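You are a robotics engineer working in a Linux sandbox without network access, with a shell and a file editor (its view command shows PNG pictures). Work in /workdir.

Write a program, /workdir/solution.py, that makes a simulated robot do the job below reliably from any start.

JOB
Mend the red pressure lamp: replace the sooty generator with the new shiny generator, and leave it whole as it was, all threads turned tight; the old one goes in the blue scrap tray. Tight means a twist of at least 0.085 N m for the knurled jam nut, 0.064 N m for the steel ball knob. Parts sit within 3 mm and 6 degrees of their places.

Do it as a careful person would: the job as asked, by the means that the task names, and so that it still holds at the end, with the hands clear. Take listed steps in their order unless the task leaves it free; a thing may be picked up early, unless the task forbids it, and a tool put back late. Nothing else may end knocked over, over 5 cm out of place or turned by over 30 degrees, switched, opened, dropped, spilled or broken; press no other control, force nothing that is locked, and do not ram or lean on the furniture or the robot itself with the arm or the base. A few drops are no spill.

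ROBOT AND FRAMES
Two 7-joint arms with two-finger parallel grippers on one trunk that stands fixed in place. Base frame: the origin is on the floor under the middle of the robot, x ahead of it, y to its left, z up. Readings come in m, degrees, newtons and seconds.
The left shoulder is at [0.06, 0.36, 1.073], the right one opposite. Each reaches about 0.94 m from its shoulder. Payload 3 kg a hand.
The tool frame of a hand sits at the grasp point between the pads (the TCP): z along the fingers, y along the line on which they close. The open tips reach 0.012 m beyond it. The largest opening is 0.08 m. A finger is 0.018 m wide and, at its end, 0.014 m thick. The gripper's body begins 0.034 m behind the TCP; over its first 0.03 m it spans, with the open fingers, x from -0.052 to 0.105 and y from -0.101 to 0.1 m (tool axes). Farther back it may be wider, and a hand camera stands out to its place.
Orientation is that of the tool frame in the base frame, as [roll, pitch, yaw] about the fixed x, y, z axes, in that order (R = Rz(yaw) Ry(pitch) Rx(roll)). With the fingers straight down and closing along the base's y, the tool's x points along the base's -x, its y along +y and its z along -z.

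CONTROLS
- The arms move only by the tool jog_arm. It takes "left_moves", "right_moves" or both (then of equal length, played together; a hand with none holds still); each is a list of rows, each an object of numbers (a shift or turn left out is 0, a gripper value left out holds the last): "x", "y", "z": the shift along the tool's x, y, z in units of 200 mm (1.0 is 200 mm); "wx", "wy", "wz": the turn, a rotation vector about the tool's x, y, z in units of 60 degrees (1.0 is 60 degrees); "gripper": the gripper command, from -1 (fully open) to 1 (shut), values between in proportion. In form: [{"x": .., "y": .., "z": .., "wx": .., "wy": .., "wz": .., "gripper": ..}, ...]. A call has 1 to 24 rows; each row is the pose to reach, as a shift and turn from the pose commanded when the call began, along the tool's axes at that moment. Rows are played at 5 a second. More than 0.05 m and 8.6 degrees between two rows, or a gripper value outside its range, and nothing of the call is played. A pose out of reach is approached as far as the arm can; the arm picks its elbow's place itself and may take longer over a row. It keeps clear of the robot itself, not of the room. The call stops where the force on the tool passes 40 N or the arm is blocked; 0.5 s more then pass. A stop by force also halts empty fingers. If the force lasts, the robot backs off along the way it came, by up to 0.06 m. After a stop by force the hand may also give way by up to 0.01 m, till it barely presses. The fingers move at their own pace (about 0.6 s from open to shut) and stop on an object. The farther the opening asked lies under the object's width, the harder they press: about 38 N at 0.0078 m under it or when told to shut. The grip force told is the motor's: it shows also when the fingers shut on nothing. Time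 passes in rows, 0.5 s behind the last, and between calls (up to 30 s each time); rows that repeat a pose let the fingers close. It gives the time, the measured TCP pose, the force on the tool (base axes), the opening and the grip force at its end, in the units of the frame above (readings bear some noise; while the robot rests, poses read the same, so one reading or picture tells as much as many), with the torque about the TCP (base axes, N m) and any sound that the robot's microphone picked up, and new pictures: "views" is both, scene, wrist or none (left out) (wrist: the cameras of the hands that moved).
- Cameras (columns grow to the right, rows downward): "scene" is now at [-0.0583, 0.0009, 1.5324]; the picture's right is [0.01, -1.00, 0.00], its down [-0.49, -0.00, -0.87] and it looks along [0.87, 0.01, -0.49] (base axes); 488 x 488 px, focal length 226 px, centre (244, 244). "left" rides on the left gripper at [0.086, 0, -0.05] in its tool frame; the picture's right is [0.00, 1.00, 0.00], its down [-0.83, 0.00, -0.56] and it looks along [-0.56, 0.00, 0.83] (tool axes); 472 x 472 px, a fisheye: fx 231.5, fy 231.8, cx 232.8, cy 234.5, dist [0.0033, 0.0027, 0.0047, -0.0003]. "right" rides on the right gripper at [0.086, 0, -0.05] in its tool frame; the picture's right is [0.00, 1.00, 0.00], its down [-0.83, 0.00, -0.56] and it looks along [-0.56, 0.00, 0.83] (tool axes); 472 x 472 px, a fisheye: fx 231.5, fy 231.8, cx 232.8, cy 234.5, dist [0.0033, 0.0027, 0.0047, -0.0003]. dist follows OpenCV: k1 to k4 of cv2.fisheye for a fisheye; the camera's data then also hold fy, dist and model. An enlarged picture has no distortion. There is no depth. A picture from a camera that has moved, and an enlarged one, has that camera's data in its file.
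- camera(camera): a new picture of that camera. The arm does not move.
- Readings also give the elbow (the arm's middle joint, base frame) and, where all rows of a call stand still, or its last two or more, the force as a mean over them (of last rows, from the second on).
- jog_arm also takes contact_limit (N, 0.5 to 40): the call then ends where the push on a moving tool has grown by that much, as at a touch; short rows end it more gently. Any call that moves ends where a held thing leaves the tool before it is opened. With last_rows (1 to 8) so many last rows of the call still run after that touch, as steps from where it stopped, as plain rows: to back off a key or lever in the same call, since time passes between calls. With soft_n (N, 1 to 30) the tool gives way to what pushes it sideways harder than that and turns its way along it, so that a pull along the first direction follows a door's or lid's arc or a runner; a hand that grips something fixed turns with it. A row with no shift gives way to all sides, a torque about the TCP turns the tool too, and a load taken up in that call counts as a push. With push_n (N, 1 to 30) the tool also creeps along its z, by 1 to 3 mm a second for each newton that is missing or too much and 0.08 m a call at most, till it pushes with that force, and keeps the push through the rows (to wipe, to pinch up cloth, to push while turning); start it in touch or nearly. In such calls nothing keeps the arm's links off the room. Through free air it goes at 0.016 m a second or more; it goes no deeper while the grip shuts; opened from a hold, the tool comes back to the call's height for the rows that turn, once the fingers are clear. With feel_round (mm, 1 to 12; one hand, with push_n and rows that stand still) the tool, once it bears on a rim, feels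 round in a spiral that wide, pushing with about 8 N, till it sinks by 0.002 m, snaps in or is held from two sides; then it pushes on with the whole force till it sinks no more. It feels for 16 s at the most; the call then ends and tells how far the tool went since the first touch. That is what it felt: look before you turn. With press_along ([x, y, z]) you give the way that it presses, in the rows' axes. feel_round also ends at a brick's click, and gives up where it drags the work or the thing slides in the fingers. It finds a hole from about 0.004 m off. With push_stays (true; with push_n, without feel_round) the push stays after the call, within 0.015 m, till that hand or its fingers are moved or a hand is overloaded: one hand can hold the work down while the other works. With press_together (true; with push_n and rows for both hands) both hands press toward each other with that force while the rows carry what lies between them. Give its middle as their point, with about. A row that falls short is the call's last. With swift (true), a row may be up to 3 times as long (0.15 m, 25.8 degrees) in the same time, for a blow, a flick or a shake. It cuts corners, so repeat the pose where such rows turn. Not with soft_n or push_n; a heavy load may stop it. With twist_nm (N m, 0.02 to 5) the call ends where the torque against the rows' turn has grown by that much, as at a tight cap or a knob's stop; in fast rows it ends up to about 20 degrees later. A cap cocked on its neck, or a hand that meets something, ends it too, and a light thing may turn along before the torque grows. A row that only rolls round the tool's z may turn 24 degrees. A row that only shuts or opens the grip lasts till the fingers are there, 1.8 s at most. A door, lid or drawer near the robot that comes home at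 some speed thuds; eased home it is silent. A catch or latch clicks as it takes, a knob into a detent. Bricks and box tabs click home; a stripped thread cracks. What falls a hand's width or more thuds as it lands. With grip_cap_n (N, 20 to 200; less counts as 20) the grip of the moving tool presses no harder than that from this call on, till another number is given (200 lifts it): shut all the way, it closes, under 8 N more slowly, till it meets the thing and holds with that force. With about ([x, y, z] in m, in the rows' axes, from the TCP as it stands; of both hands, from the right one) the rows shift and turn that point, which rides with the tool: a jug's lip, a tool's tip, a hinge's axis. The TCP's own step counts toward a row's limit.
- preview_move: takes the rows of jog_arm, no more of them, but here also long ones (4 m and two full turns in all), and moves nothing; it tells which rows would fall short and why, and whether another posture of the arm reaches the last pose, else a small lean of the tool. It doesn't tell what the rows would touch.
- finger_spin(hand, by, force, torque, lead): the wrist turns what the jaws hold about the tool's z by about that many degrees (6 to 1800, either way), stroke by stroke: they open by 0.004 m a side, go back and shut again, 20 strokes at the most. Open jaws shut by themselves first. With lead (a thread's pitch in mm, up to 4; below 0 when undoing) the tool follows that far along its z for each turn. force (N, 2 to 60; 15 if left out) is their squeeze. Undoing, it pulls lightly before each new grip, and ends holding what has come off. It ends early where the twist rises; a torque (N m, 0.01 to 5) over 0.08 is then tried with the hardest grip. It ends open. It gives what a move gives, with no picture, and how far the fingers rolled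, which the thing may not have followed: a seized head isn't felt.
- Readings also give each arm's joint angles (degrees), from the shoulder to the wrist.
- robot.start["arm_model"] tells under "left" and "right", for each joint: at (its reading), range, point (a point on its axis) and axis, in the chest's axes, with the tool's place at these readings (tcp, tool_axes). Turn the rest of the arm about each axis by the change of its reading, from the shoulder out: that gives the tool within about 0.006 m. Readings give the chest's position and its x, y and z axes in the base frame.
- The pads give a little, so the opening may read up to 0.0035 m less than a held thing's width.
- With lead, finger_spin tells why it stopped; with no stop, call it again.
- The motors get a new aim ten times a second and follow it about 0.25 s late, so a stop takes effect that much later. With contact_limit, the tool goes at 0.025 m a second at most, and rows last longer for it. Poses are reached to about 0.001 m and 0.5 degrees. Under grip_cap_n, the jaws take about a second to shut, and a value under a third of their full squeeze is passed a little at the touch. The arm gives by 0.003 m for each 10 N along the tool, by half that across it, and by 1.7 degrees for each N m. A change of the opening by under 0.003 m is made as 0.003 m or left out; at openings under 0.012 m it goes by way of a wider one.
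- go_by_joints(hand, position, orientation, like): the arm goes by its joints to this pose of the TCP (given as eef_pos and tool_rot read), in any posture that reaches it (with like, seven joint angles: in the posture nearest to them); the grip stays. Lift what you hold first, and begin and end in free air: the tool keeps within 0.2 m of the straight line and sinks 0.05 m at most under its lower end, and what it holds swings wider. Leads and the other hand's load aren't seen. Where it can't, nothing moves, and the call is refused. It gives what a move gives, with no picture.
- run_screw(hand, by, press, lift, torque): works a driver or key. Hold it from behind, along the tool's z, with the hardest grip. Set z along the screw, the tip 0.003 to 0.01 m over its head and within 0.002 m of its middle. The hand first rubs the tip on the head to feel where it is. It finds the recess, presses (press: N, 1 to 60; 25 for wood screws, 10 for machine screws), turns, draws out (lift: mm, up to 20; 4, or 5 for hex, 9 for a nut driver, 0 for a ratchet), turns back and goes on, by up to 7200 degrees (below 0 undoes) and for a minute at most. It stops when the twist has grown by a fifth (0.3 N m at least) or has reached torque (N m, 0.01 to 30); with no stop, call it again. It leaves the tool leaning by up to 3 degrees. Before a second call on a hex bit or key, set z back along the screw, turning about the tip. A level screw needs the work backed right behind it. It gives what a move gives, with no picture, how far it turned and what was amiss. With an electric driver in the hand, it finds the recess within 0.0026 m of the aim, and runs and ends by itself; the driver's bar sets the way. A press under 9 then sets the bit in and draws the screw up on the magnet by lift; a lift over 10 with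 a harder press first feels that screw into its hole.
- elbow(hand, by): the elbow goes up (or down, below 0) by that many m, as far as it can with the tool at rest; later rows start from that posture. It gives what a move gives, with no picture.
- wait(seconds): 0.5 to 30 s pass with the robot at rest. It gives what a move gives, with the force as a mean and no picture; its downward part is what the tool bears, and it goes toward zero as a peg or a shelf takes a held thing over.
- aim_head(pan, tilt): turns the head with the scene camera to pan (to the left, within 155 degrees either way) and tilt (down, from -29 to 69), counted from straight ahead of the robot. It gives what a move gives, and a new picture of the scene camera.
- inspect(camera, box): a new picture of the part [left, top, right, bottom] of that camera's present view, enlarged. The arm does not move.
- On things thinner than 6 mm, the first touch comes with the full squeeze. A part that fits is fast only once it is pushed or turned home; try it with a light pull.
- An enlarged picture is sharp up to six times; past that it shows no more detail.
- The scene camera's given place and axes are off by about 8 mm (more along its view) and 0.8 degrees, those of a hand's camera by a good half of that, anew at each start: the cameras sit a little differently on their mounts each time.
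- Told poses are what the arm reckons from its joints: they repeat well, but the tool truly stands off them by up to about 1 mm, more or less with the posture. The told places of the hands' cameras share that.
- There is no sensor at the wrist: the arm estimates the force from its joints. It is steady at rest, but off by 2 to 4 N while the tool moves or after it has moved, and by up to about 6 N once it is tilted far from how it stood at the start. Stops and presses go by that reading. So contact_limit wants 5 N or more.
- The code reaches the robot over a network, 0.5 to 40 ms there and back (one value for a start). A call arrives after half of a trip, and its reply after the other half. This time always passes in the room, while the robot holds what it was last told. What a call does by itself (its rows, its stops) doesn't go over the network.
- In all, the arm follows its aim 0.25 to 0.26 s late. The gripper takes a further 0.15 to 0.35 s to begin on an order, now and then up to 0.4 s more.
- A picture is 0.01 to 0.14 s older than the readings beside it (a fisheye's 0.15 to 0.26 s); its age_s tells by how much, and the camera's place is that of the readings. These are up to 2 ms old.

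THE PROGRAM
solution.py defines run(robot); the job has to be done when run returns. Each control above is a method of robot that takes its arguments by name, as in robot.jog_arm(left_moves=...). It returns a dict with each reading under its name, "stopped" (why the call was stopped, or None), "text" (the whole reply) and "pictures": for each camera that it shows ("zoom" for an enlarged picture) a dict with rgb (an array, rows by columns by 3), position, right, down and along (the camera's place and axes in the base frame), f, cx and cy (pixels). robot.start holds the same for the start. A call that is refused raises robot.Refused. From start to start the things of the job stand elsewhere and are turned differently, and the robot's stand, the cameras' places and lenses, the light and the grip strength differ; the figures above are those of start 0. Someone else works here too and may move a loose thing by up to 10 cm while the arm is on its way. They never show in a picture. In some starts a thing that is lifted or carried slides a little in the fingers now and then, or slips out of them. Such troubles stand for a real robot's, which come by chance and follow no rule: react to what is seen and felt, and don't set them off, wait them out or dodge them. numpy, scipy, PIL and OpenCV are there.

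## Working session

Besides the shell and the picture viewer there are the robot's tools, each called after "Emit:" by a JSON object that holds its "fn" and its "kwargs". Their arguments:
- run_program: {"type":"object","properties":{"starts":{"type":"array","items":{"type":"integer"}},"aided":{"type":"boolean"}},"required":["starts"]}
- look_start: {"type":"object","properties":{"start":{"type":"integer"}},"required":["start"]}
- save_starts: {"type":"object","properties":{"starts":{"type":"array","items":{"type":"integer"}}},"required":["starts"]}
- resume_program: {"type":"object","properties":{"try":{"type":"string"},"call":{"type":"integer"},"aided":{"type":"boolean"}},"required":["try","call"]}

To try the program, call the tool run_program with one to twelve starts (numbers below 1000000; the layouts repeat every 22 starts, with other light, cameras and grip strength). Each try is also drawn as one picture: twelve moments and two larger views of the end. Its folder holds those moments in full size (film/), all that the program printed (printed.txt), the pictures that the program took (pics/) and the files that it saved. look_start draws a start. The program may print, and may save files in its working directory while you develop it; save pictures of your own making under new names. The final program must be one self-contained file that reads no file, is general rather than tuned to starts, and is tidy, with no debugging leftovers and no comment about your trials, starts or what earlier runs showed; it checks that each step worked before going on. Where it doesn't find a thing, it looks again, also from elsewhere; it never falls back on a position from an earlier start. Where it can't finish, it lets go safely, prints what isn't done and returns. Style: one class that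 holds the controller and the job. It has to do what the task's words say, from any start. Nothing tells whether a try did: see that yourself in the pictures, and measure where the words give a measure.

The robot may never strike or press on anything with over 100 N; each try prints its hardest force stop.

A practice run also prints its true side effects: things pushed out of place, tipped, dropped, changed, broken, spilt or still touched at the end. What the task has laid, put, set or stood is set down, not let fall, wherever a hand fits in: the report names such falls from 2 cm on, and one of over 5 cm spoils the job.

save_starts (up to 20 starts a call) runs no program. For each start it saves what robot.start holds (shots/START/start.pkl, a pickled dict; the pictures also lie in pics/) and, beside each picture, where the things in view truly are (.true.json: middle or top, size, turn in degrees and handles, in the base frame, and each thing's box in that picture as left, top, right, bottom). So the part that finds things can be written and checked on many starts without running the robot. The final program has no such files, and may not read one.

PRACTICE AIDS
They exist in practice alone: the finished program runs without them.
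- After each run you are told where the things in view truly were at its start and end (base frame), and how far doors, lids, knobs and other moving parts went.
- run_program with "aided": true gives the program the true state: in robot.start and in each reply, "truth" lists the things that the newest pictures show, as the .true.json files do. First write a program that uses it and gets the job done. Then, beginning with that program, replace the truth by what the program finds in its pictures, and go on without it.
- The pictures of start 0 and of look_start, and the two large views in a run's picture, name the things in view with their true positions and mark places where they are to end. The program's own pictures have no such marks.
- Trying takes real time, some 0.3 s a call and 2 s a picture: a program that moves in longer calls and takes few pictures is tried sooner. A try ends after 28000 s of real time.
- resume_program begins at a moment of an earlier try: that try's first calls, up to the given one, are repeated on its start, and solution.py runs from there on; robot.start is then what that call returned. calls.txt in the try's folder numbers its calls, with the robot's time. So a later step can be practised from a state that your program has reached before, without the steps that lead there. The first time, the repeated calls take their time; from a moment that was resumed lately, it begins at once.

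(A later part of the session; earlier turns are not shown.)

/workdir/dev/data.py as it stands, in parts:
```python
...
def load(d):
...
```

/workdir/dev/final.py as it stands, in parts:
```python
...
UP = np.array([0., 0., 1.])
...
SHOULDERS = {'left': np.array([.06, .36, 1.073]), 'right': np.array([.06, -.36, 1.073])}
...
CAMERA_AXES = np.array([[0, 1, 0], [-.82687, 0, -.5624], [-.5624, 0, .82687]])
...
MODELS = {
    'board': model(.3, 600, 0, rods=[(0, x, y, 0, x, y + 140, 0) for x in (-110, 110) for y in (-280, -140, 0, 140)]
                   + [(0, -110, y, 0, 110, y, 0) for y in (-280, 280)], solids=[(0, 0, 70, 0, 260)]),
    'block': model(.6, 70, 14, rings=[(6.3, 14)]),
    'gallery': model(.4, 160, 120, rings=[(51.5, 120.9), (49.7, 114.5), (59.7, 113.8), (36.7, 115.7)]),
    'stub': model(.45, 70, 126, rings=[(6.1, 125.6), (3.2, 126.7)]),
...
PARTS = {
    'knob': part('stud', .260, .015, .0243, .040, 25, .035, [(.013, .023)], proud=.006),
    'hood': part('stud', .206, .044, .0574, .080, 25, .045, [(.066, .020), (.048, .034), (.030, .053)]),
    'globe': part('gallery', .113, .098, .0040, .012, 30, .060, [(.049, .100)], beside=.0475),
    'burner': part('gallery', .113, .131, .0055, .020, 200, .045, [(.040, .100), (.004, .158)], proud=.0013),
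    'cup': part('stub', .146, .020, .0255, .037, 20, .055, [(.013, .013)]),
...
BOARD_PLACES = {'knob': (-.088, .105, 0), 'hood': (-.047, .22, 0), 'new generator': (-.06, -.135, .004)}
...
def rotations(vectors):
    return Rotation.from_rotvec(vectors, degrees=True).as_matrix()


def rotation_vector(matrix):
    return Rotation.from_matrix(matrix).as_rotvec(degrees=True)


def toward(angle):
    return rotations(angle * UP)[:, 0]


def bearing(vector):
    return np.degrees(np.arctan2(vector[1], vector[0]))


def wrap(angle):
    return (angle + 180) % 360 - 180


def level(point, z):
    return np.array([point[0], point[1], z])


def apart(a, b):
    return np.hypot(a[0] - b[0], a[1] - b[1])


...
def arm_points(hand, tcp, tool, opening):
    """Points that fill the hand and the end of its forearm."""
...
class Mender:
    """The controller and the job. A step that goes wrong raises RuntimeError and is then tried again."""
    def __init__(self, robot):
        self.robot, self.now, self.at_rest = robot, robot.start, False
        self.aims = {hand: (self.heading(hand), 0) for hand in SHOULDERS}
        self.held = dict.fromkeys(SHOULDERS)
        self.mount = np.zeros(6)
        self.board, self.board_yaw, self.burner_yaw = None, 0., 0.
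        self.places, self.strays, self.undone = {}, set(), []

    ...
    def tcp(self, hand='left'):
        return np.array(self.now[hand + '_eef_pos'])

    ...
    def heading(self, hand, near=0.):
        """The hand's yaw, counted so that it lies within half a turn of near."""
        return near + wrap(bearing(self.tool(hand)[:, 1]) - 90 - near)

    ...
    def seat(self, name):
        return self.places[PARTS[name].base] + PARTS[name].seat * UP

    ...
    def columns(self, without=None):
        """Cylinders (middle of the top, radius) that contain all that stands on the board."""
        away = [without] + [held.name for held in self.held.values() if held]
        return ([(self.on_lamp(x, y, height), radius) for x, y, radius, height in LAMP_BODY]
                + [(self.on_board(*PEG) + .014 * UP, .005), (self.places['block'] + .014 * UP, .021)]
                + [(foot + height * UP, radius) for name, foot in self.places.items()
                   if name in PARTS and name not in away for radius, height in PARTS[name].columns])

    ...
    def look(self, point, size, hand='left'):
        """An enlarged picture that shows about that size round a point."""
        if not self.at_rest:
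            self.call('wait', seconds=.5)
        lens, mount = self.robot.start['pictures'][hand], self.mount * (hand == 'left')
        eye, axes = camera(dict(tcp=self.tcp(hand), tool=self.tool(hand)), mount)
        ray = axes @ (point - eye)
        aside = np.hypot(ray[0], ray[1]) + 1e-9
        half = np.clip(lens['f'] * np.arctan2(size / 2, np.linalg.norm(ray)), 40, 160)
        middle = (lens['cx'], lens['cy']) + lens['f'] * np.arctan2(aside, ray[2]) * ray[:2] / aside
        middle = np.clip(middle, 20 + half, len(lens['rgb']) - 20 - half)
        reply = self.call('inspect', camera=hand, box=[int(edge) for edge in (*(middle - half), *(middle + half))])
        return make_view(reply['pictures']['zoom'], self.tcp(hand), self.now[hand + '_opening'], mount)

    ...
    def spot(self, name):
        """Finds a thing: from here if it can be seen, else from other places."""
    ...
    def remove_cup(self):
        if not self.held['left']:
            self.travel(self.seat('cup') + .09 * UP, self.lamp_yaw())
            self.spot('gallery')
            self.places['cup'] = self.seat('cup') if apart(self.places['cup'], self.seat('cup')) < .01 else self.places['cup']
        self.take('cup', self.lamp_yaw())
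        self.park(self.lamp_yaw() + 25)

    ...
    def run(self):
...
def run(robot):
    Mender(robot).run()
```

```bash
cd /workdir; cat > dev/mock.py <<'EOF'
import sys, json, pickle, importlib
import numpy as np
from types import SimpleNamespace as NS
from scipy.spatial.transform import Rotation as Rot
sys.path.insert(0,'/workdir/dev')
import final as F
from final import UP, PARTS, MODELS, rotations, toward, apart, level

def truth(n):
    T={}
    import glob
    for f in glob.glob(f'/workdir/shots/{n}/pics/*.true.json'):
        for t in json.load(open(f))['things']: T[t['name']]=t
    return T

class Mock:
    class Refused(Exception): pass
    def __init__(s,n,fault=None):
        s.start=pickle.load(open(f'/workdir/shots/{n}/start.pkl','rb'))
        T=truth(n); s.T=T; s.fault=fault
        s.L=np.array([*T['steel ball knob']['centre'][:2],.832]); s.yaw=T['red lamp fount']['yaw']+90 if 'red lamp fount' in T else 0
        s.byaw=0.
        s.G=s.L-.027*toward(s.yaw)
        s.block=s.L+F.BLOCK
        s.P={k:(s.G if p.base=='stub' else s.L)+p.seat*UP for k,p in PARTS.items()}
        s.P['new generator']=s.L+F.BOARD_PLACES['new generator']
        t=T['scrap']; s.tray=NS(middle=level(t['top'],.85),yaw=t['yaw'],covered=0,misfit=0)
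        s.p={h:np.array(s.start[h+'_eef_pos']) for h in F.SHOULDERS}
        s.R={h:Rot.from_euler('xyz',s.start[h+'_tool_rot'],degrees=True).as_matrix() for h in F.SHOULDERS}
        s.op={h:.08 for h in F.SHOULDERS}; s.held={h:None for h in F.SHOULDERS}; s.gf={h:0 for h in F.SHOULDERS}
        s.t=0; s.n=0; s.tw=0; s.rows=[]; s.looks=0; s.fixed={'nut','burner','knob'}; s.strokes=0; s.step=''
    def reply(s,stopped=None,text=''):
        s.n+=1
        r=dict(stopped=stopped,text=text,time_s=s.t)
        for h in s.p:
            r.update({h+'_eef_pos':list(s.p[h]),h+'_tool_rot':list(Rot.from_matrix(s.R[h]).as_euler('xyz',degrees=True)),h+'_opening':s.op[h],h+'_gripper_force':s.gf[h],h+'_joint angles':[0,0,8,0,0,0,0]})
        if s.fault: s.fault(s)
        return r
    def floor(s,name,f):
        if name=='old generator': return .832-.1
        base=s.G if PARTS[name].base=='stub' else s.L
        if apart(f,base)<.004: return .832+PARTS[name].seat+PARTS[name].proud
        if apart(f,s.L)<.06: return .832+.115
        if name=='burner' and apart(f,s.block)<.004: return .835
        if name=='new generator': return .836
        return .832
    def gripto(s,h,w):
        if s.held[h]:
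            if w>PARTS[s.held[h][0]].width:
                if s.held[h][0]=='old generator': s.tray.covered=.05; s.P['old generator']=np.array([0,0,0.])
                s.held[h]=None; s.op[h]=w; s.gf[h]=0
            return
        c=[(np.linalg.norm(f+PARTS[k].grip*UP+PARTS[k].beside*toward(F.bearing(s.R[h][:,1])-180)-s.p[h]),k) for k,f in s.P.items()]
        d,k=min(c)
        if d<.009 and w<PARTS[k].width<s.op[h]:
            s.held[h]=(k,s.R[h].T@(s.P[k]-s.p[h])); s.op[h]=PARTS[k].width; s.gf[h]=30
        else: s.op[h]=max(w,0); s.gf[h]=30 if w<=0 else 0
    def jog_arm(s,left_moves=None,right_moves=None,**k):
        h='left' if left_moves else 'right'; rows=left_moves or right_moves
        assert 1<=len(rows)<=24
        p0,R0=s.p[h].copy(),s.R[h].copy()
        if 'push_n' in k:
            s.P['burner'][2]=.832+.113; s.t+=3; return s.reply(text='heard: snap')
        for r in rows:
            p=p0+R0@np.array([r.get(a,0)*.2 for a in 'xyz']); R=R0@rotations([r.get('w'+a,0)*60 for a in 'xyz'])
            if np.linalg.norm(p-s.p[h])>.05 or np.linalg.norm(F.rotation_vector(R.T@s.R[h]))>8.6: raise s.Refused('row too long %s'%s.step)
            s.t+=max(.2,np.linalg.norm(p-s.p[h])/.025 if 'contact_limit' in k else 0)
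            if 'gripper' in r:
                assert -1<=r['gripper']<=1
                s.gripto(h,(1-r['gripper'])*.04)
            stop=False
            if s.held[h]:
                name,off=s.held[h]; f=p+R@off
                if name=='nut' and ('contact_limit' not in k) and apart(f,s.G)<.004 and f[2]<.832+.13:
                    turn=F.rotation_vector(R@s.R[h].T)[2]
                    if 'twist_nm' in k and s.P['nut'][2]<=.832+.1161 and turn<0: return s.reply('the torque grew by the amount asked')
                    s.P['nut'][2]=np.clip(s.P['nut'][2]+turn/360*.0014,.832+.116,.832+.1215)
                    s.held[h]=(name,R.T@(s.P['nut']-p))
                else:
                    z=s.floor(name,f)
                    if 'contact_limit' in k and p[2]<s.p[h][2] and f[2]<z: p[2]+=z-f[2]; f[2]=z; stop=True
                    if name=='old generator' and p[2]<.832+.016: p[2]=.832+.016; stop=True
                    s.P[name]=f
            elif h=='right' and 'contact_limit' in k and apart(p,s.L)<.06 and p[2]<.832+.130: p[2]=.832+.130; stop=True
            s.p[h],s.R[h]=p,R
            s.rows.append((s.step,h,p.copy(),R.copy(),s.op[h],s.held[h],{a:b.copy() for a,b in s.P.items()}))
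            if stop: return s.reply('push grew as much as asked')
        s.t+=.5
        return s.reply()
    def wait(s,seconds): s.t+=seconds; return s.reply()
    def go_by_joints(s,**k): return s.reply()
    def finger_spin(s,hand,by,lead,torque=None):
        s.held['left']=None; s.op['left']=.032; s.t+=30
        s.P['knob'][2]=.832+(.266 if by<0 else .26); s.p['left'][2]=s.P['knob'][2]+.015
        return s.reply('it has come off its thread' if by<0 else 'the twist at the wrist rose')
    def inspect(s,camera,box):
        assert 0<=box[0]<box[2]<=472 and 0<=box[1]<box[3]<=472,box
        s.looks+=1; s.n+=1
        A=F.CAMERA_AXES@s.R[camera].T
        return dict(pictures=dict(zoom=dict(rgb=np.zeros((64,64,3),np.uint8),right=A[0],down=A[1],along=A[2],f=100.,cx=32,cy=32)),stopped=None,text='')

def install(m):
    def which(shape): return next(k for k,v in MODELS.items() if v['rings'] is shape['rings'])
    def locate(view,shape,foot,spread,mount,budget=0,keep=8):
        k=which(shape)
        true={'board':m.L,'block':m.block,'gallery':m.L,'stub':m.G,'stud':m.L}.get(k)
        if true is None: true=m.P[k]
        sp=np.pad(np.array(spread,float),(0,3))[:3]
        ok=np.all(np.abs(true-foot)<sp+.005)
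        f=np.where(sp>0,true,foot) if ok else foot+.001
        turn=rotations((m.byaw if k=='board' else m.yaw)*UP) if not (k=='burner' and m.held['left']) else shape['turn']
        return [NS(foot=np.array(f),turn=turn,support=.8 if ok else .1)]
    F.locate=locate
    F.find_hood=lambda v,mt: m.P['hood']+.003
    F.find_tray=lambda v,z: NS(**vars(m.tray))
    F.has_tint=lambda *a: True
    F.refine=lambda views,shape,state,*a: state

def play(n,fault=None):
    m=Mock(n,fault); install(m); j=F.Mender(m); m.job=j
    at=j.attempt
    def attempt(what,step):
        m.step=what; return at(what,step)
    j.attempt=attempt
    j.run()
    return m

def clear(m):
    out={}
    for step,h,p,R,op,held,P in m.rows[::2]:
        pts=F.arm_points(h,p,R,op)
        cols=[('lamp',m.L+rotations(m.yaw*UP)@[x,y,z],r,0) for x,y,r,z in F.LAMP_BODY]
        near=[k for k,f in P.items() if np.linalg.norm((f+PARTS[k].grip*UP-p)[:2])<.012+PARTS[k].beside]
        cols+=[(k,f+z*UP,r,f[2]) for k,f in P.items() if k not in near for r,z in PARTS[k].columns]
        g={}
        for k,top,r,lo in cols:
            g[k]=min(g.get(k,9),np.maximum(np.linalg.norm(pts[:,:2]-top[:2],axis=1)-r,pts[:,2]-top[2]).min())
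        x,y,z=(pts-m.L).T
        g['card']=np.maximum(np.maximum(.3-y,z-.27),np.abs(x)-.115).min(); g['lantern']=np.maximum(.2-x,z-.3).min()
        if held and held[0]!='old generator':
            k=held[0]; f=P[k]
            for k2,top,r,lo in cols:
                if apart(f,top)>.012 and k2!=k:
                    g['held-'+k2]=min(g.get('held-'+k2,9),max(apart(f,top)-r-PARTS[k].columns[0][0],f[2]-top[2]))
        o=out.setdefault((step,h),{})
        for k,v in g.items(): o[k]=min(o.get(k,9),v)
        y=R[:,1]; lean=np.degrees(np.arcsin(abs(y[2]))); tilt=np.degrees(np.arccos(np.clip(-R[2,2],-1,1)))
        if held and h=='left':
            o['lean']=min(o.get('lean',0),-min(abs(tilt),max(abs(tilt-45),lean))/1000)
    return out

if __name__=='__main__':
    for n in map(int,sys.argv[1:]):
        m=play(n); print(n,m.L,'calls',m.n,'looks',m.looks,'t',round(m.t))
        for k,o in clear(m).items():
            b={a:round(v*1000) for a,v in o.items() if v<.012 and not (a=='lean' and v>-.001)}
            if b: print('   ',k,b)
EOF
time python3 dev/mock.py 0
```

```text
The lamp is mended.
0 [0.755 0.16  0.832] calls 634 looks 101 t 802
    ('take off the knob', 'left') {'lamp': 2, 'hood': 8}
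    ('take off the hood', 'left') {'hood': 8, 'card': -37}
    ('see how the lamp is turned', 'left') {'card': -37}
    ('take off the globe', 'left') {'card': 3, 'burner': -13, 'held-hood': 3, 'held-cup': -35, 'held-nut': -29, 'held-old generator': -25}
    ('pull the burner', 'left') {'held-cup': -26, 'held-nut': -24, 'held-old generator': -16}
    ('pull the burner', 'right') {'lamp': -10, 'burner': -20, 'cup': 9, 'nut': 11}
    ('take off the cup', 'left') {'lamp': 1, 'held-lamp': -6}
    ('unscrew the jam nut', 'left') {'lamp': 0, 'old generator': 7, 'cup': 9, 'held-lamp': -6}
    ('scrap the sooty generator', 'right') {'old generator': -3}
    ('fit the new generator', 'left') {'held-lamp': -5}
    ('tighten the jam nut', 'left') {'lamp': -13, 'cup': 10, 'new generator': 7, 'held-lamp': -7}
    ('fit the cup', 'left') {'lamp': 1, 'held-lamp': -7}
    ('fit the burner', 'left') {'held-cup': -26, 'held-nut': -24, 'held-new generator': -16}
    ('fit the globe', 'left') {'card': 3, 'burner': -13, 'held-hood': 3, 'held-cup': -35, 'held-nut': -33, 'held-new generator': -25}
    ('fit the hood', 'left') {'card': -37, 'held-new generator': 9}
    ('tighten the knob', 'left') {'lamp': 2, 'hood': 8}
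real	0m7.758s
user	0m7.881s
sys	0m0.072s
```

```bash
cd /workdir; cat > dev/chk2.py <<'EOF'
import sys; sys.path.insert(0,'dev')
from mock import *
for n in map(int,sys.argv[1:]):
    m=play(n); res={}
    for i,(step,h,p,R,op,held,P) in enumerate(m.rows):
        if h!='left' or not('nut' in step or 'cup' in step): continue
        pts=F.arm_points(h,p,R,op)-m.L
        r=np.hypot(pts[:,0],pts[:,1]); z=pts[:,2]
        rim=np.maximum(np.abs(r-.051)-.002,z-.121); deck=np.maximum(r-.061,z-.1157)
        for k,g in (('rim',rim),('deck',deck)):
            j=g.argmin()
            if g[j]<res.get((step,k),(9,))[0]: res[step,k]=(g[j],np.round((p-m.L)*1000),round(F.bearing(R[:,1])-90),np.round(R.T@(pts[j]+m.L-p)*1000),op)
    print(n,m.L,m.yaw)
    for k,v in res.items(): print('  ',k,round(v[0]*1000,1),*v[1:])
EOF
python3 dev/chk2.py 0 1
```

```text
The lamp is mended.
0 [0.755 0.16  0.832] 0
   ('take off the cup', 'rim') 2.0 [ 28.   0. 135.] 25 [-10. -20.  12.] 0.0255
   ('take off the cup', 'deck') 7.3 [ 28.   0. 135.] 25 [-10. -13.  12.] 0.0255
   ('unscrew the jam nut', 'rim') 1.4 [  5. -32. 138.] -120 [-10.  25.  12.] 0.0203
   ('unscrew the jam nut', 'deck') 6.7 [  5. -32. 138.] -120 [-10. -10.  12.] 0.0203
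   ('tighten the jam nut', 'rim') -1.9 [-27.   0. 132.] -111 [-10. -25.  12.] 0.0203
   ('tighten the jam nut', 'deck') -6.3 [-27.   0. 125.] -129 [-10. -10.  12.] 0.0203
   ('fit the cup', 'rim') 2.0 [ 28.   0. 135.] 25 [-10. -26.  12.] 0.037
   ('fit the cup', 'deck') 7.3 [ 28.   0. 135.] 25 [-10. -19.  12.] 0.037
The lamp is mended.
1 [0.755 0.21  0.832] 0
   ('take off the cup', 'rim') 2.0 [ 28.   0. 135.] 25 [-10. -20.  12.] 0.0255
   ('take off the cup', 'deck') 7.3 [ 28.   0. 135.] 25 [-10. -13.  12.] 0.0255
   ('unscrew the jam nut', 'rim') 1.4 [  5. -32. 138.] -120 [-10.  25.  12.] 0.0203
   ('unscrew the jam nut', 'deck') 6.7 [  5. -32. 138.] -120 [-10. -10.  12.] 0.0203
   ('tighten the jam nut', 'rim') -2.0 [-27.   0. 129.] -125 [-10. -25.   5.] 0.0203
   ('tighten the jam nut', 'deck') -6.3 [-27.   0. 125.] -125 [-10. -10.  12.] 0.0203
   ('fit the cup', 'rim') 2.0 [ 28.   0. 135.] 25 [-10. -26.  12.] 0.037
   ('fit the cup', 'deck') 7.3 [ 28.   0. 135.] 25 [-10. -19.  12.] 0.037
```

```bash
cd /workdir; cat > dev/faults.py <<'EOF'
import sys; sys.path.insert(0,'dev')
from mock import *
def mover(name,step,d):
    def f(m):
        if not getattr(m,'done',0) and m.step==step and apart(m.p['left'],m.P[name])<.07 and m.p['left'][2]-m.P[name][2]-PARTS[name].grip<.09:
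            m.done=1; m.P[name]=m.P[name]+d; print('  moved',name,m.P[name]-m.L)
    return f
def slip(name,step,z):
    def f(m):
        if not getattr(m,'done',0) and m.step==step and m.held['left'] and z(m.P[name]-m.L):
            m.done=1; m.held['left']=None; m.op['left']=0; m.P[name][2]=m.floor(name,m.P[name]); print('  slipped',name,m.P[name]-m.L)
    return f
cases=[mover('knob','tighten the knob',[.05,-.01,0]),mover('hood','fit the hood',[.06,-.03,0]),mover('nut','tighten the jam nut',[-.05,-.06,-.115]),
 mover('cup','fit the cup',[.03,.07,-.115]),mover('cup','fit the cup',[-.02,.03,0]),mover('globe','fit the globe',[0,-.04,0]),mover('burner','fit the burner',[0,-.05,-.003]),mover('new generator','fit the new generator',[.05,.02,0]),
 slip('knob','take off the knob',lambda f:f[1]>.08),slip('hood','take off the hood',lambda f:f[2]>.22),slip('globe','take off the globe',lambda f:f[2]>.13),slip('burner','pull the burner',lambda f:f[2]>.13),
 slip('cup','take off the cup',lambda f:f[2]>.16),slip('nut','unscrew the jam nut',lambda f:f[2]>.14),slip('new generator','fit the new generator',lambda f:f[2]>.01),
 slip('nut','tighten the jam nut',lambda f:f[2]>.13),slip('cup','fit the cup',lambda f:f[2]>.13),slip('burner','fit the burner',lambda f:f[2]>.02),slip('globe','fit the globe',lambda f:f[2]>.02),slip('hood','fit the hood',lambda f:f[2]>.02),slip('knob','tighten the knob',lambda f:f[2]>.02)]
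for c in cases:
    m=play(3,c); print('   calls',m.n,{k:np.round((v-m.L)*1000).astype(int).tolist() for k,v in m.P.items() if k!='old generator' and np.linalg.norm(v-(m.G if PARTS[k].base=='stub' else m.L)-PARTS[k].seat*UP)>.002})
EOF
time python3 dev/faults.py
```

```text
  moved knob [-0.038  0.095  0.   ]
The lamp is mended.
   calls 669 {}
  moved hood [0.013 0.19  0.   ]
The lamp is mended.
   calls 646 {}
  moved nut [-0.045 -0.092  0.   ]
The lamp is mended.
   calls 647 {}
  moved cup [0.058 0.07  0.   ]
Trying to fit the cup: the hand has no room round the cup
Trying to fit the cup: the hand has no room round the cup
Trying to fit the cup: the hand has no room round the cup
Trying to fit the cup: the hand has no room round the cup
Not done: fit the cup, fit the burner, fit the globe, fit the hood, tighten the knob
   calls 519 {'knob': [-88, 105, 0], 'hood': [-47, 220, 0], 'globe': [55, 160, 0], 'burner': [55, 160, 3], 'cup': [58, 70, 0]}
  moved cup [0.008 0.03  0.115]
The lamp is mended.
   calls 646 {}
  moved globe [0.055 0.12  0.   ]
The lamp is mended.
   calls 645 {}
  moved burner [0.055 0.11  0.   ]
The lamp is mended.
   calls 645 {}
  moved new generator [-0.01  -0.115  0.004]
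The lamp is mended.
   calls 671 {}
  slipped knob [-0.088  0.105  0.   ]
Trying to take off the knob: the knob slipped out of the fingers
The lamp is mended.
   calls 650 {}
  slipped hood [0.    0.    0.206]
Trying to take off the hood: the hood slipped out of the fingers
The lamp is mended.
   calls 644 {}
  slipped globe [0.00000000e+00 4.33680869e-17 1.13000000e-01]
Trying to take off the globe: the globe slipped out of the fingers
The lamp is mended.
   calls 644 {}
  slipped burner [0.00000000e+00 1.21430643e-17 1.14300000e-01]
Trying to pull the burner: the burner slipped out of the fingers
The lamp is mended.
   calls 654 {}
  slipped cup [-2.70000000e-02 -1.73472348e-18  1.46000000e-01]
Trying to take off the cup: the cup slipped out of the fingers
The lamp is mended.
   calls 648 {}
  slipped nut [-2.70000000e-02 -1.73472348e-17  1.21500000e-01]
Trying to unscrew the jam nut: the nut slipped out of the fingers
The lamp is mended.
   calls 651 {}
  slipped new generator [-0.06  -0.135  0.004]
Trying to fit the new generator: the new generator slipped out of the fingers
The lamp is mended.
   calls 644 {}
  slipped nut [ 0.005 -0.032  0.115]
Trying to tighten the jam nut: the nut slipped out of the fingers
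The lamp is mended.
   calls 644 {}
  slipped cup [2.80000000e-02 1.21430643e-17 1.15000000e-01]
Trying to fit the cup: the cup slipped out of the fingers
The lamp is mended.
   calls 644 {}
  slipped burner [0.055 0.16  0.003]
Trying to fit the burner: the burner slipped out of the fingers
The lamp is mended.
   calls 644 {}
  slipped globe [0.055 0.16  0.   ]
Trying to fit the globe: the globe slipped out of the fingers
The lamp is mended.
   calls 644 {}
  slipped hood [-0.047  0.22   0.   ]
Trying to fit the hood: the hood slipped out of the fingers
The lamp is mended.
   calls 644 {}
  slipped knob [-0.088  0.105  0.   ]
Trying to tighten the knob: the knob slipped out of the fingers
The lamp is mended.
   calls 644 {}
real	0m24.696s
user	0m24.013s
sys	0m0.856s
```

```bash
cd /workdir; python3 - <<'EOF'
s=open('dev/final.py').read()
s=s.replace("""        self.robot, self.now, self.at_rest = robot, robot.start, False
""","""        self.robot, self.now, self.at_rest = robot, robot.start, False
        self.lenses = robot.start.get('pictures')
""")
s=s.replace("lens, mount = self.robot.start['pictures'][hand], self.mount","lens, mount = self.lenses[hand], self.mount")
s=s.replace("""            self.spot('gallery')
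            self.places['cup'] = self.seat('cup') if apart(self.places['cup'], self.seat('cup')) < .01 else self.places['cup']
""","""            self.spot('gallery')
            if apart(self.places['cup'], self.seat('cup')) < .01:
                self.places['cup'] = self.seat('cup')
""")
open('dev/final.py','w').write(s)
EOF
cat > dev/wrap.py <<'EOF'


# ---- development logging
import pickle as _pickle, copy as _copy, traceback as _tb, time as _time
_RESUME = {}
_NAMES = {'knob': 'steel ball knob', 'hood': 'red enamel hood', 'globe': 'dusty glass globe', 'burner': 'tarnished burner', 'cup': 'preheater cup',
          'nut': 'knurled jam nut', 'old generator': 'sooty generator', 'new generator': 'shiny generator', 'gallery': 'red lamp fount', 'board': 'red lamp fount',
          'stud': 'tarnished burner', 'stub': 'red lamp fount'}
_D = SimpleNamespace(n=0, pic=0, T={}, fresh=set(), lines=[], states=[], job=None, fits=[])


def _say(*a):
    _D.lines.append(' '.join(str(x) for x in a))


def _mm(v):
    return np.round(np.asarray(v) * 1000, 1).tolist()


def _rel(p):
    return _mm(p - _D.job.board) if _D.job.board is not None else _mm(p)


def _foot(name):
    t = _D.T.get(_NAMES.get(name))
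    if not t or _NAMES[name] not in _D.fresh or 'foot_top_z' not in t:
        return None
    p = np.array([*t['centre'][:2], t['foot_top_z'][0]])
    if name in ('burner', 'stud'):
        p += .0127 * toward(t['yaw'] + 90)
    if name == 'stub':
        p -= .027 * toward(t['yaw'] + 90)
    if name in ('stud', 'stub', 'gallery', 'board'):
        p[2] = .832
    return p


_call0 = Mender.call


def _call(self, control, **k):
    try:
        r = _call0(self, control, **k)
    except Exception as e:
        _say('REFUSED', control, e)
        raise
    _D.n += 1
    if control == 'inspect':
        _D.pic += 1
    if r.get('truth') and control == 'inspect':
        _D.fresh = {t['name'] for t in r['truth']}
        _D.T.update({t['name']: t for t in r['truth']})
    h = 'right' if 'right_moves' in k else 'left'
    if control not in ('inspect', 'wait'):
        n = self.now
        _say(_D.n, n['time_s'], control[:4], h[0], len(k.get(h + '_moves', [])), {a: b for a, b in k.items() if 'moves' not in a and a not in ('position', 'orientation', 'like', 'hand')} or '',
             _rel(self.tcp(h)), round(self.heading(h)), 'F', np.round(n[h + '_ft_force']).astype(int).tolist(), 'op', round(n[h + '_opening'] * 1000, 1), round(n[h + '_gripper_force']),
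             'q', np.round(n[h + '_joint angles']).astype(int).tolist(), 'STOP ' + r['stopped'][:150] if r['stopped'] else '')
    for l in r['text'].split('\n'):
        if 'heard' in l or 'reach' in l or 'left the' in l or 'short' in l:
            _say('   !!', _D.n, l[:200])
    return r


Mender.call = _call
_locate0 = locate


def locate(view, shape, foot, spread, mount, *a):
    fits = _locate0(view, shape, foot, spread, mount, *a)
    name = next(k for k, v in MODELS.items() if v['rings'] is shape['rings'])
    t, f = _foot(name), fits[0]
    if _D.job.board is not None or len(a) == 0:
        held = bool(_D.job.held['left'] and _D.job.held['left'].name == name)
        _say('   see', _D.n, 'pic', _D.pic, name, 'held' * held, _rel(f.foot), 'sup %.2f' % f.support, 'moved', _mm(f.foot - foot), 'yaw %.1f' % bearing(f.turn[:, 0]) if name in ('burner', 'board') else '',
             *(('err', _mm(f.foot - t), 'true yaw', round(_D.T[_NAMES[name]]['yaw'] + 90, 1), 'tilt', _D.T[_NAMES[name]].get('tilt')) if t is not None else ()))
        _D.fits.append(dict(n=_D.n, pic=_D.pic, name=name, held=held, guess=foot, spread=spread, foot=f.foot, sup=f.support, true=t, mount=mount, tcp=view['tcp'], op=_D.job.now['left_opening'], turn=shape['turn']))
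    return fits


_tray0 = find_tray


def find_tray(view, z):
    t = _tray0(view, z)
    _say('   tray', _D.n, 'pic', _D.pic, t and (_rel(t.middle), round(t.yaw), round(t.covered, 3), round(t.misfit, 3)), _D.T.get('scrap'))
    return t


_attempt0 = Mender.attempt


def _attempt(self, what, step):
    state = {k: _copy.deepcopy(v) for k, v in vars(self).items() if k not in ('robot', 'now', 'lenses')}
    state['lenses'] = {h: dict({k: self.lenses[h][k] for k in ('f', 'cx', 'cy')}, rgb=[0] * len(self.lenses[h]['rgb'])) for h in SHOULDERS}
    if _RESUME:
        if what != _RESUME['what'] and not _RESUME.get('on'):
            return True
        _RESUME['on'] = True
    _D.states.append(dict(what=what, n=_D.n, t=self.now['time_s'], state=state))
    _say('=====', what, 'call', _D.n, 'cpu %.0f' % _time.process_time())

    def logged():
        try:
            step()
        except Exception as e:
            _say('TROUBLE', repr(e))
            print('   (call %d)' % _D.n)
            raise
    return _attempt0(self, what, logged)


Mender.attempt = _attempt


def run(robot):
    job = _D.job = Mender(robot)
    for saved in _SAVED:
        if abs(saved['t'] - robot.start['time_s']) < .3 and robot.start['time_s'] > 0:
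            _RESUME.update(saved)
            vars(job).update(saved['state'])
            break
    try:
        job.run()
    except Exception:
        print(_tb.format_exc()[-900:])
    finally:
        print('calls', _D.n, 't', job.now['time_s'])
        open('log.txt', 'w').write('\n'.join(_D.lines) + '\n')
        _pickle.dump(dict(states=_D.states, fits=_D.fits), open('log.pkl', 'wb'))


EOF
cat > tools/build.py <<'EOF'
# build.py [run_folder:step-substring ...]  -> solution.py with logging (and resume states)
import sys,pickle,base64
saved=[]
for a in sys.argv[1:]:
    d,w=a.split(':')
    st=[s for s in pickle.load(open(d+'/log.pkl','rb'))['states'] if w in s['what']][0]
    print(d,st['what'],'call',st['n'],'t',st['t']); saved.append(st)
open('/workdir/solution.py','w').write(open('/workdir/dev/final.py').read()+open('/workdir/dev/wrap.py').read()+"import base64 as _b\n_SAVED = _pickle.loads(_b.b64decode(%r))\n"%base64.b64encode(pickle.dumps(saved)))
EOF
python3 tools/build.py; python3 dev/mock.py 2 | head -3; python3 - <<'EOF'
import sys; sys.path.insert(0,'/workdir'); sys.path.insert(0,'/workdir/dev')
import solution as S
sys.modules['final']=S
import mock, os
os.chdir('/tmp')
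m=mock.Mock(2); 
l=S.locate; t=S.find_tray
mock.install(m); S._locate0=S.locate; S.locate=l; S._tray0=S.find_tray; S.find_tray=t
S.run(m)
print(open('log.txt').read()[:1500])
EOF
ls runs/039* | head -20; ls runs | tail -3
```

```text
The lamp is mended.
2 [0.755 0.11  0.832] calls 634 looks 101 t 803
    ('take off the knob', 'left') {'lamp': 2, 'hood': 8}
   (call 1)
kdir/solution.py", line 1104, in attempt
    step()
    ~~~~^^
  File "/workdir/solution.py", line 1233, in logged
    step()
    ~~~~^^
  File "/workdir/solution.py", line 872, in survey
    self.move(RIGHT_REST, 40, 30, 'right')
    ~~~~~~~~~^^^^^^^^^^^^^^^^^^^^^^^^^^^^^
  File "/workdir/solution.py", line 452, in move
    arrived = self.jog(rows, hand, **limits)
  File "/workdir/solution.py", line 422, in jog
    stop = self.call('jog_arm', **{hand + '_moves': rows}, **limits)['stopped']
           ~~~~~~~~~^^^^^^^^^^^^^^^^^^^^^^^^^^^^^^^^^^^^^^^^^^^^^^^^
  File "/workdir/solution.py", line 1185, in _call
    _rel(self.tcp(h)), round(self.heading(h)), 'F', np.round(n[h + '_ft_force']).astype(int).tolist(), 'op', round(n[h + '_opening'] * 1000, 1), round(n[h + '_gripper_force']),
                                                             ~^^^^^^^^^^^^^^^^^
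KeyError: 'right_ft_force'

calls 1 t 1.9
===== find the lamp call 0 cpu 0
TROUBLE KeyError('right_ft_force')

runs/039_start0:
calls.txt
film
film.png
log.pkl
pics
printed.txt
solution.py

runs/039_start1:
calls.txt
film
film.png
log.pkl
pics
printed.txt
solution.py

runs/039_start10:
calls.txt
039_start8
039_start9
040_start6
```

```bash
cd /workdir; sed -i "s/h+'_gripper_force':s.gf\[h\],/h+'_gripper_force':s.gf[h],h+'_ft_force':[0,0,0],/" dev/mock.py; python3 - <<'EOF'
import sys; sys.path.insert(0,'/workdir'); sys.path.insert(0,'/workdir/dev')
import solution as S
sys.modules['final']=S
import mock, os
os.chdir('/tmp')
m=mock.Mock(2); 
l=S.locate; t=S.find_tray
mock.install(m); S._locate0=S.locate; S.locate=l; S._tray0=S.find_tray; S.find_tray=t
S.run(m)
print(open('log.txt').read()[2000:3500])
EOF
python3 -c "
import json
T=json.load(open('/workdir/shots/0/pics/000_scene.true.json'))['things']
for t in T: print(t)
" | cut -c1-330
```

```text
The lamp is mended.
calls 634 t 802.9033423318206
99999999956 jog_ l 1 {'contact_limit': 7} [-0.0, 0.0, 275.0] 0 F [0, 0, 0] op 40.0 0 q [0, 0, 8, 0, 0, 0, 0] 
32 31.279999999999955 jog_ l 1  [-0.0, 0.0, 275.0] 0 F [0, 0, 0] op 40.0 0 q [0, 0, 8, 0, 0, 0, 0] 
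33 61.27999999999996 fing l 0 {'by': -1080, 'lead': -1.0} [-0.0, 0.0, 281.0] 0 F [0, 0, 0] op 32.0 0 q [0, 0, 8, 0, 0, 0, 0] STOP it has come off its thread
34 61.97999999999996 jog_ l 1 {'grip_cap_n': 25} [-0.0, 0.0, 281.0] 0 F [0, 0, 0] op 24.3 30 q [0, 0, 8, 0, 0, 0, 0] 
35 63.479999999999976 jog_ l 5 {'contact_limit': 12} [-0.0, 0.0, 306.0] 0 F [0, 0, 0] op 24.3 30 q [0, 0, 8, 0, 0, 0, 0] 
36 64.17999999999998 jog_ l 1  [-0.0, 0.0, 306.0] 0 F [0, 0, 0] op 24.3 30 q [0, 0, 8, 0, 0, 0, 0] 
   see 38 pic 10 knob held [-0.0, 0.0, 291.0] sup 0.80 moved [0.0, 0.0, 0.0] 
   see 38 pic 10 knob held [-0.0, 0.0, 291.0] sup 0.80 moved [0.0, 0.0, 7.0] 
39 67.18 jog_ l 10  [-88.0, 105.0, 306.0] -75 F [0, 0, 0] op 24.3 30 q [0, 0, 8, 0, 0, 0, 0] 
40 78.31999999999998 jog_ l 7 {'contact_limit': 8} [-88.0, 105.0, 40.0] -75 F [0, 0, 0] op 24.3 30 q [0, 0, 8, 0, 0, 0, 0] 
   see 42 pic 11 knob held [-88.0, 105.0, 25.0] sup 0.80 moved [0.0, 0.0, 0.0] 
   see 42 pic 11 knob held [-88.0, 105.0, 25.0] sup 0.80 moved [0.0, 0.0, 7.0] 
43 79.51999999999998 jog_ l 1 {'contact_limit': 10} [-88.0, 105.0, 40.0] -75 F [0, 0, 0] op 24.3 30 q [0, 0, 8, 0, 0, 0, 0] 
44 81.02 jog_ l 5 {'contact_limit': 6} [-88.0, 105.0, 23.0] -75 F [0, 0, 0] op 24.3 30 q [0, 0, 8, 0, 0, 0, 0] 
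45 82.02000000000001 j
{'name': 'shiny generator', 'centre': [0.695, 0.025, 0.877], 'size': [0.01, 0.01, 0.082], 'yaw': -90.0, 'tilt': 0, 'foot_top_z': [0.836, 0.918]}
{'name': 'preheater cup', 'centre': [0.728, 0.16, 0.984], 'size': [0.026, 0.025, 0.013], 'yaw': -90.0, 'tilt': 0, 'foot_top_z': [0.978, 0.991]}
{'name': 'dusty glass globe', 'centre': [0.755, 0.16, 0.995], 'size': [0.098, 0.098, 0.1], 'yaw': -90.0, 'tilt': 0, 'foot_top_z': [0.945, 1.045], 'box': [197, 248, 220, 276]}
{'name': 'red enamel hood', 'centre': [0.755, 0.16, 1.064], 'size': [0.131, 0.131, 0.053], 'yaw': -90.0, 'tilt': 0, 'foot_top_z': [1.038, 1.091], 'box': [192, 240, 223, 260]}
{'name': 'knurled jam nut', 'centre': [0.728, 0.16, 0.963], 'size': [0.021, 0.021, 0.03], 'yaw': -90.0, 'tilt': 0, 'foot_top_z': [0.948, 0.978]}
{'name': 'tarnished burner', 'centre': [0.742, 0.16, 1.024], 'size': [0.075, 0.046, 0.158], 'yaw': -90.0, 'tilt': 0, 'foot_top_z': [0.945, 1.103]}
{'name': 'steel ball knob', 'centre': [0.755, 0.16, 1.103], 'size': [0.025, 0.025, 0.023], 'yaw': -90.0, 'tilt': 0, 'foot_top_z': [1.092, 1.115], 'box': [203, 236, 209, 243]}
{'name': 'scrap', 'top': [0.81, -0.045, 0.836], 'size': [0.119, 0.084], 'yaw': -90.0}
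```

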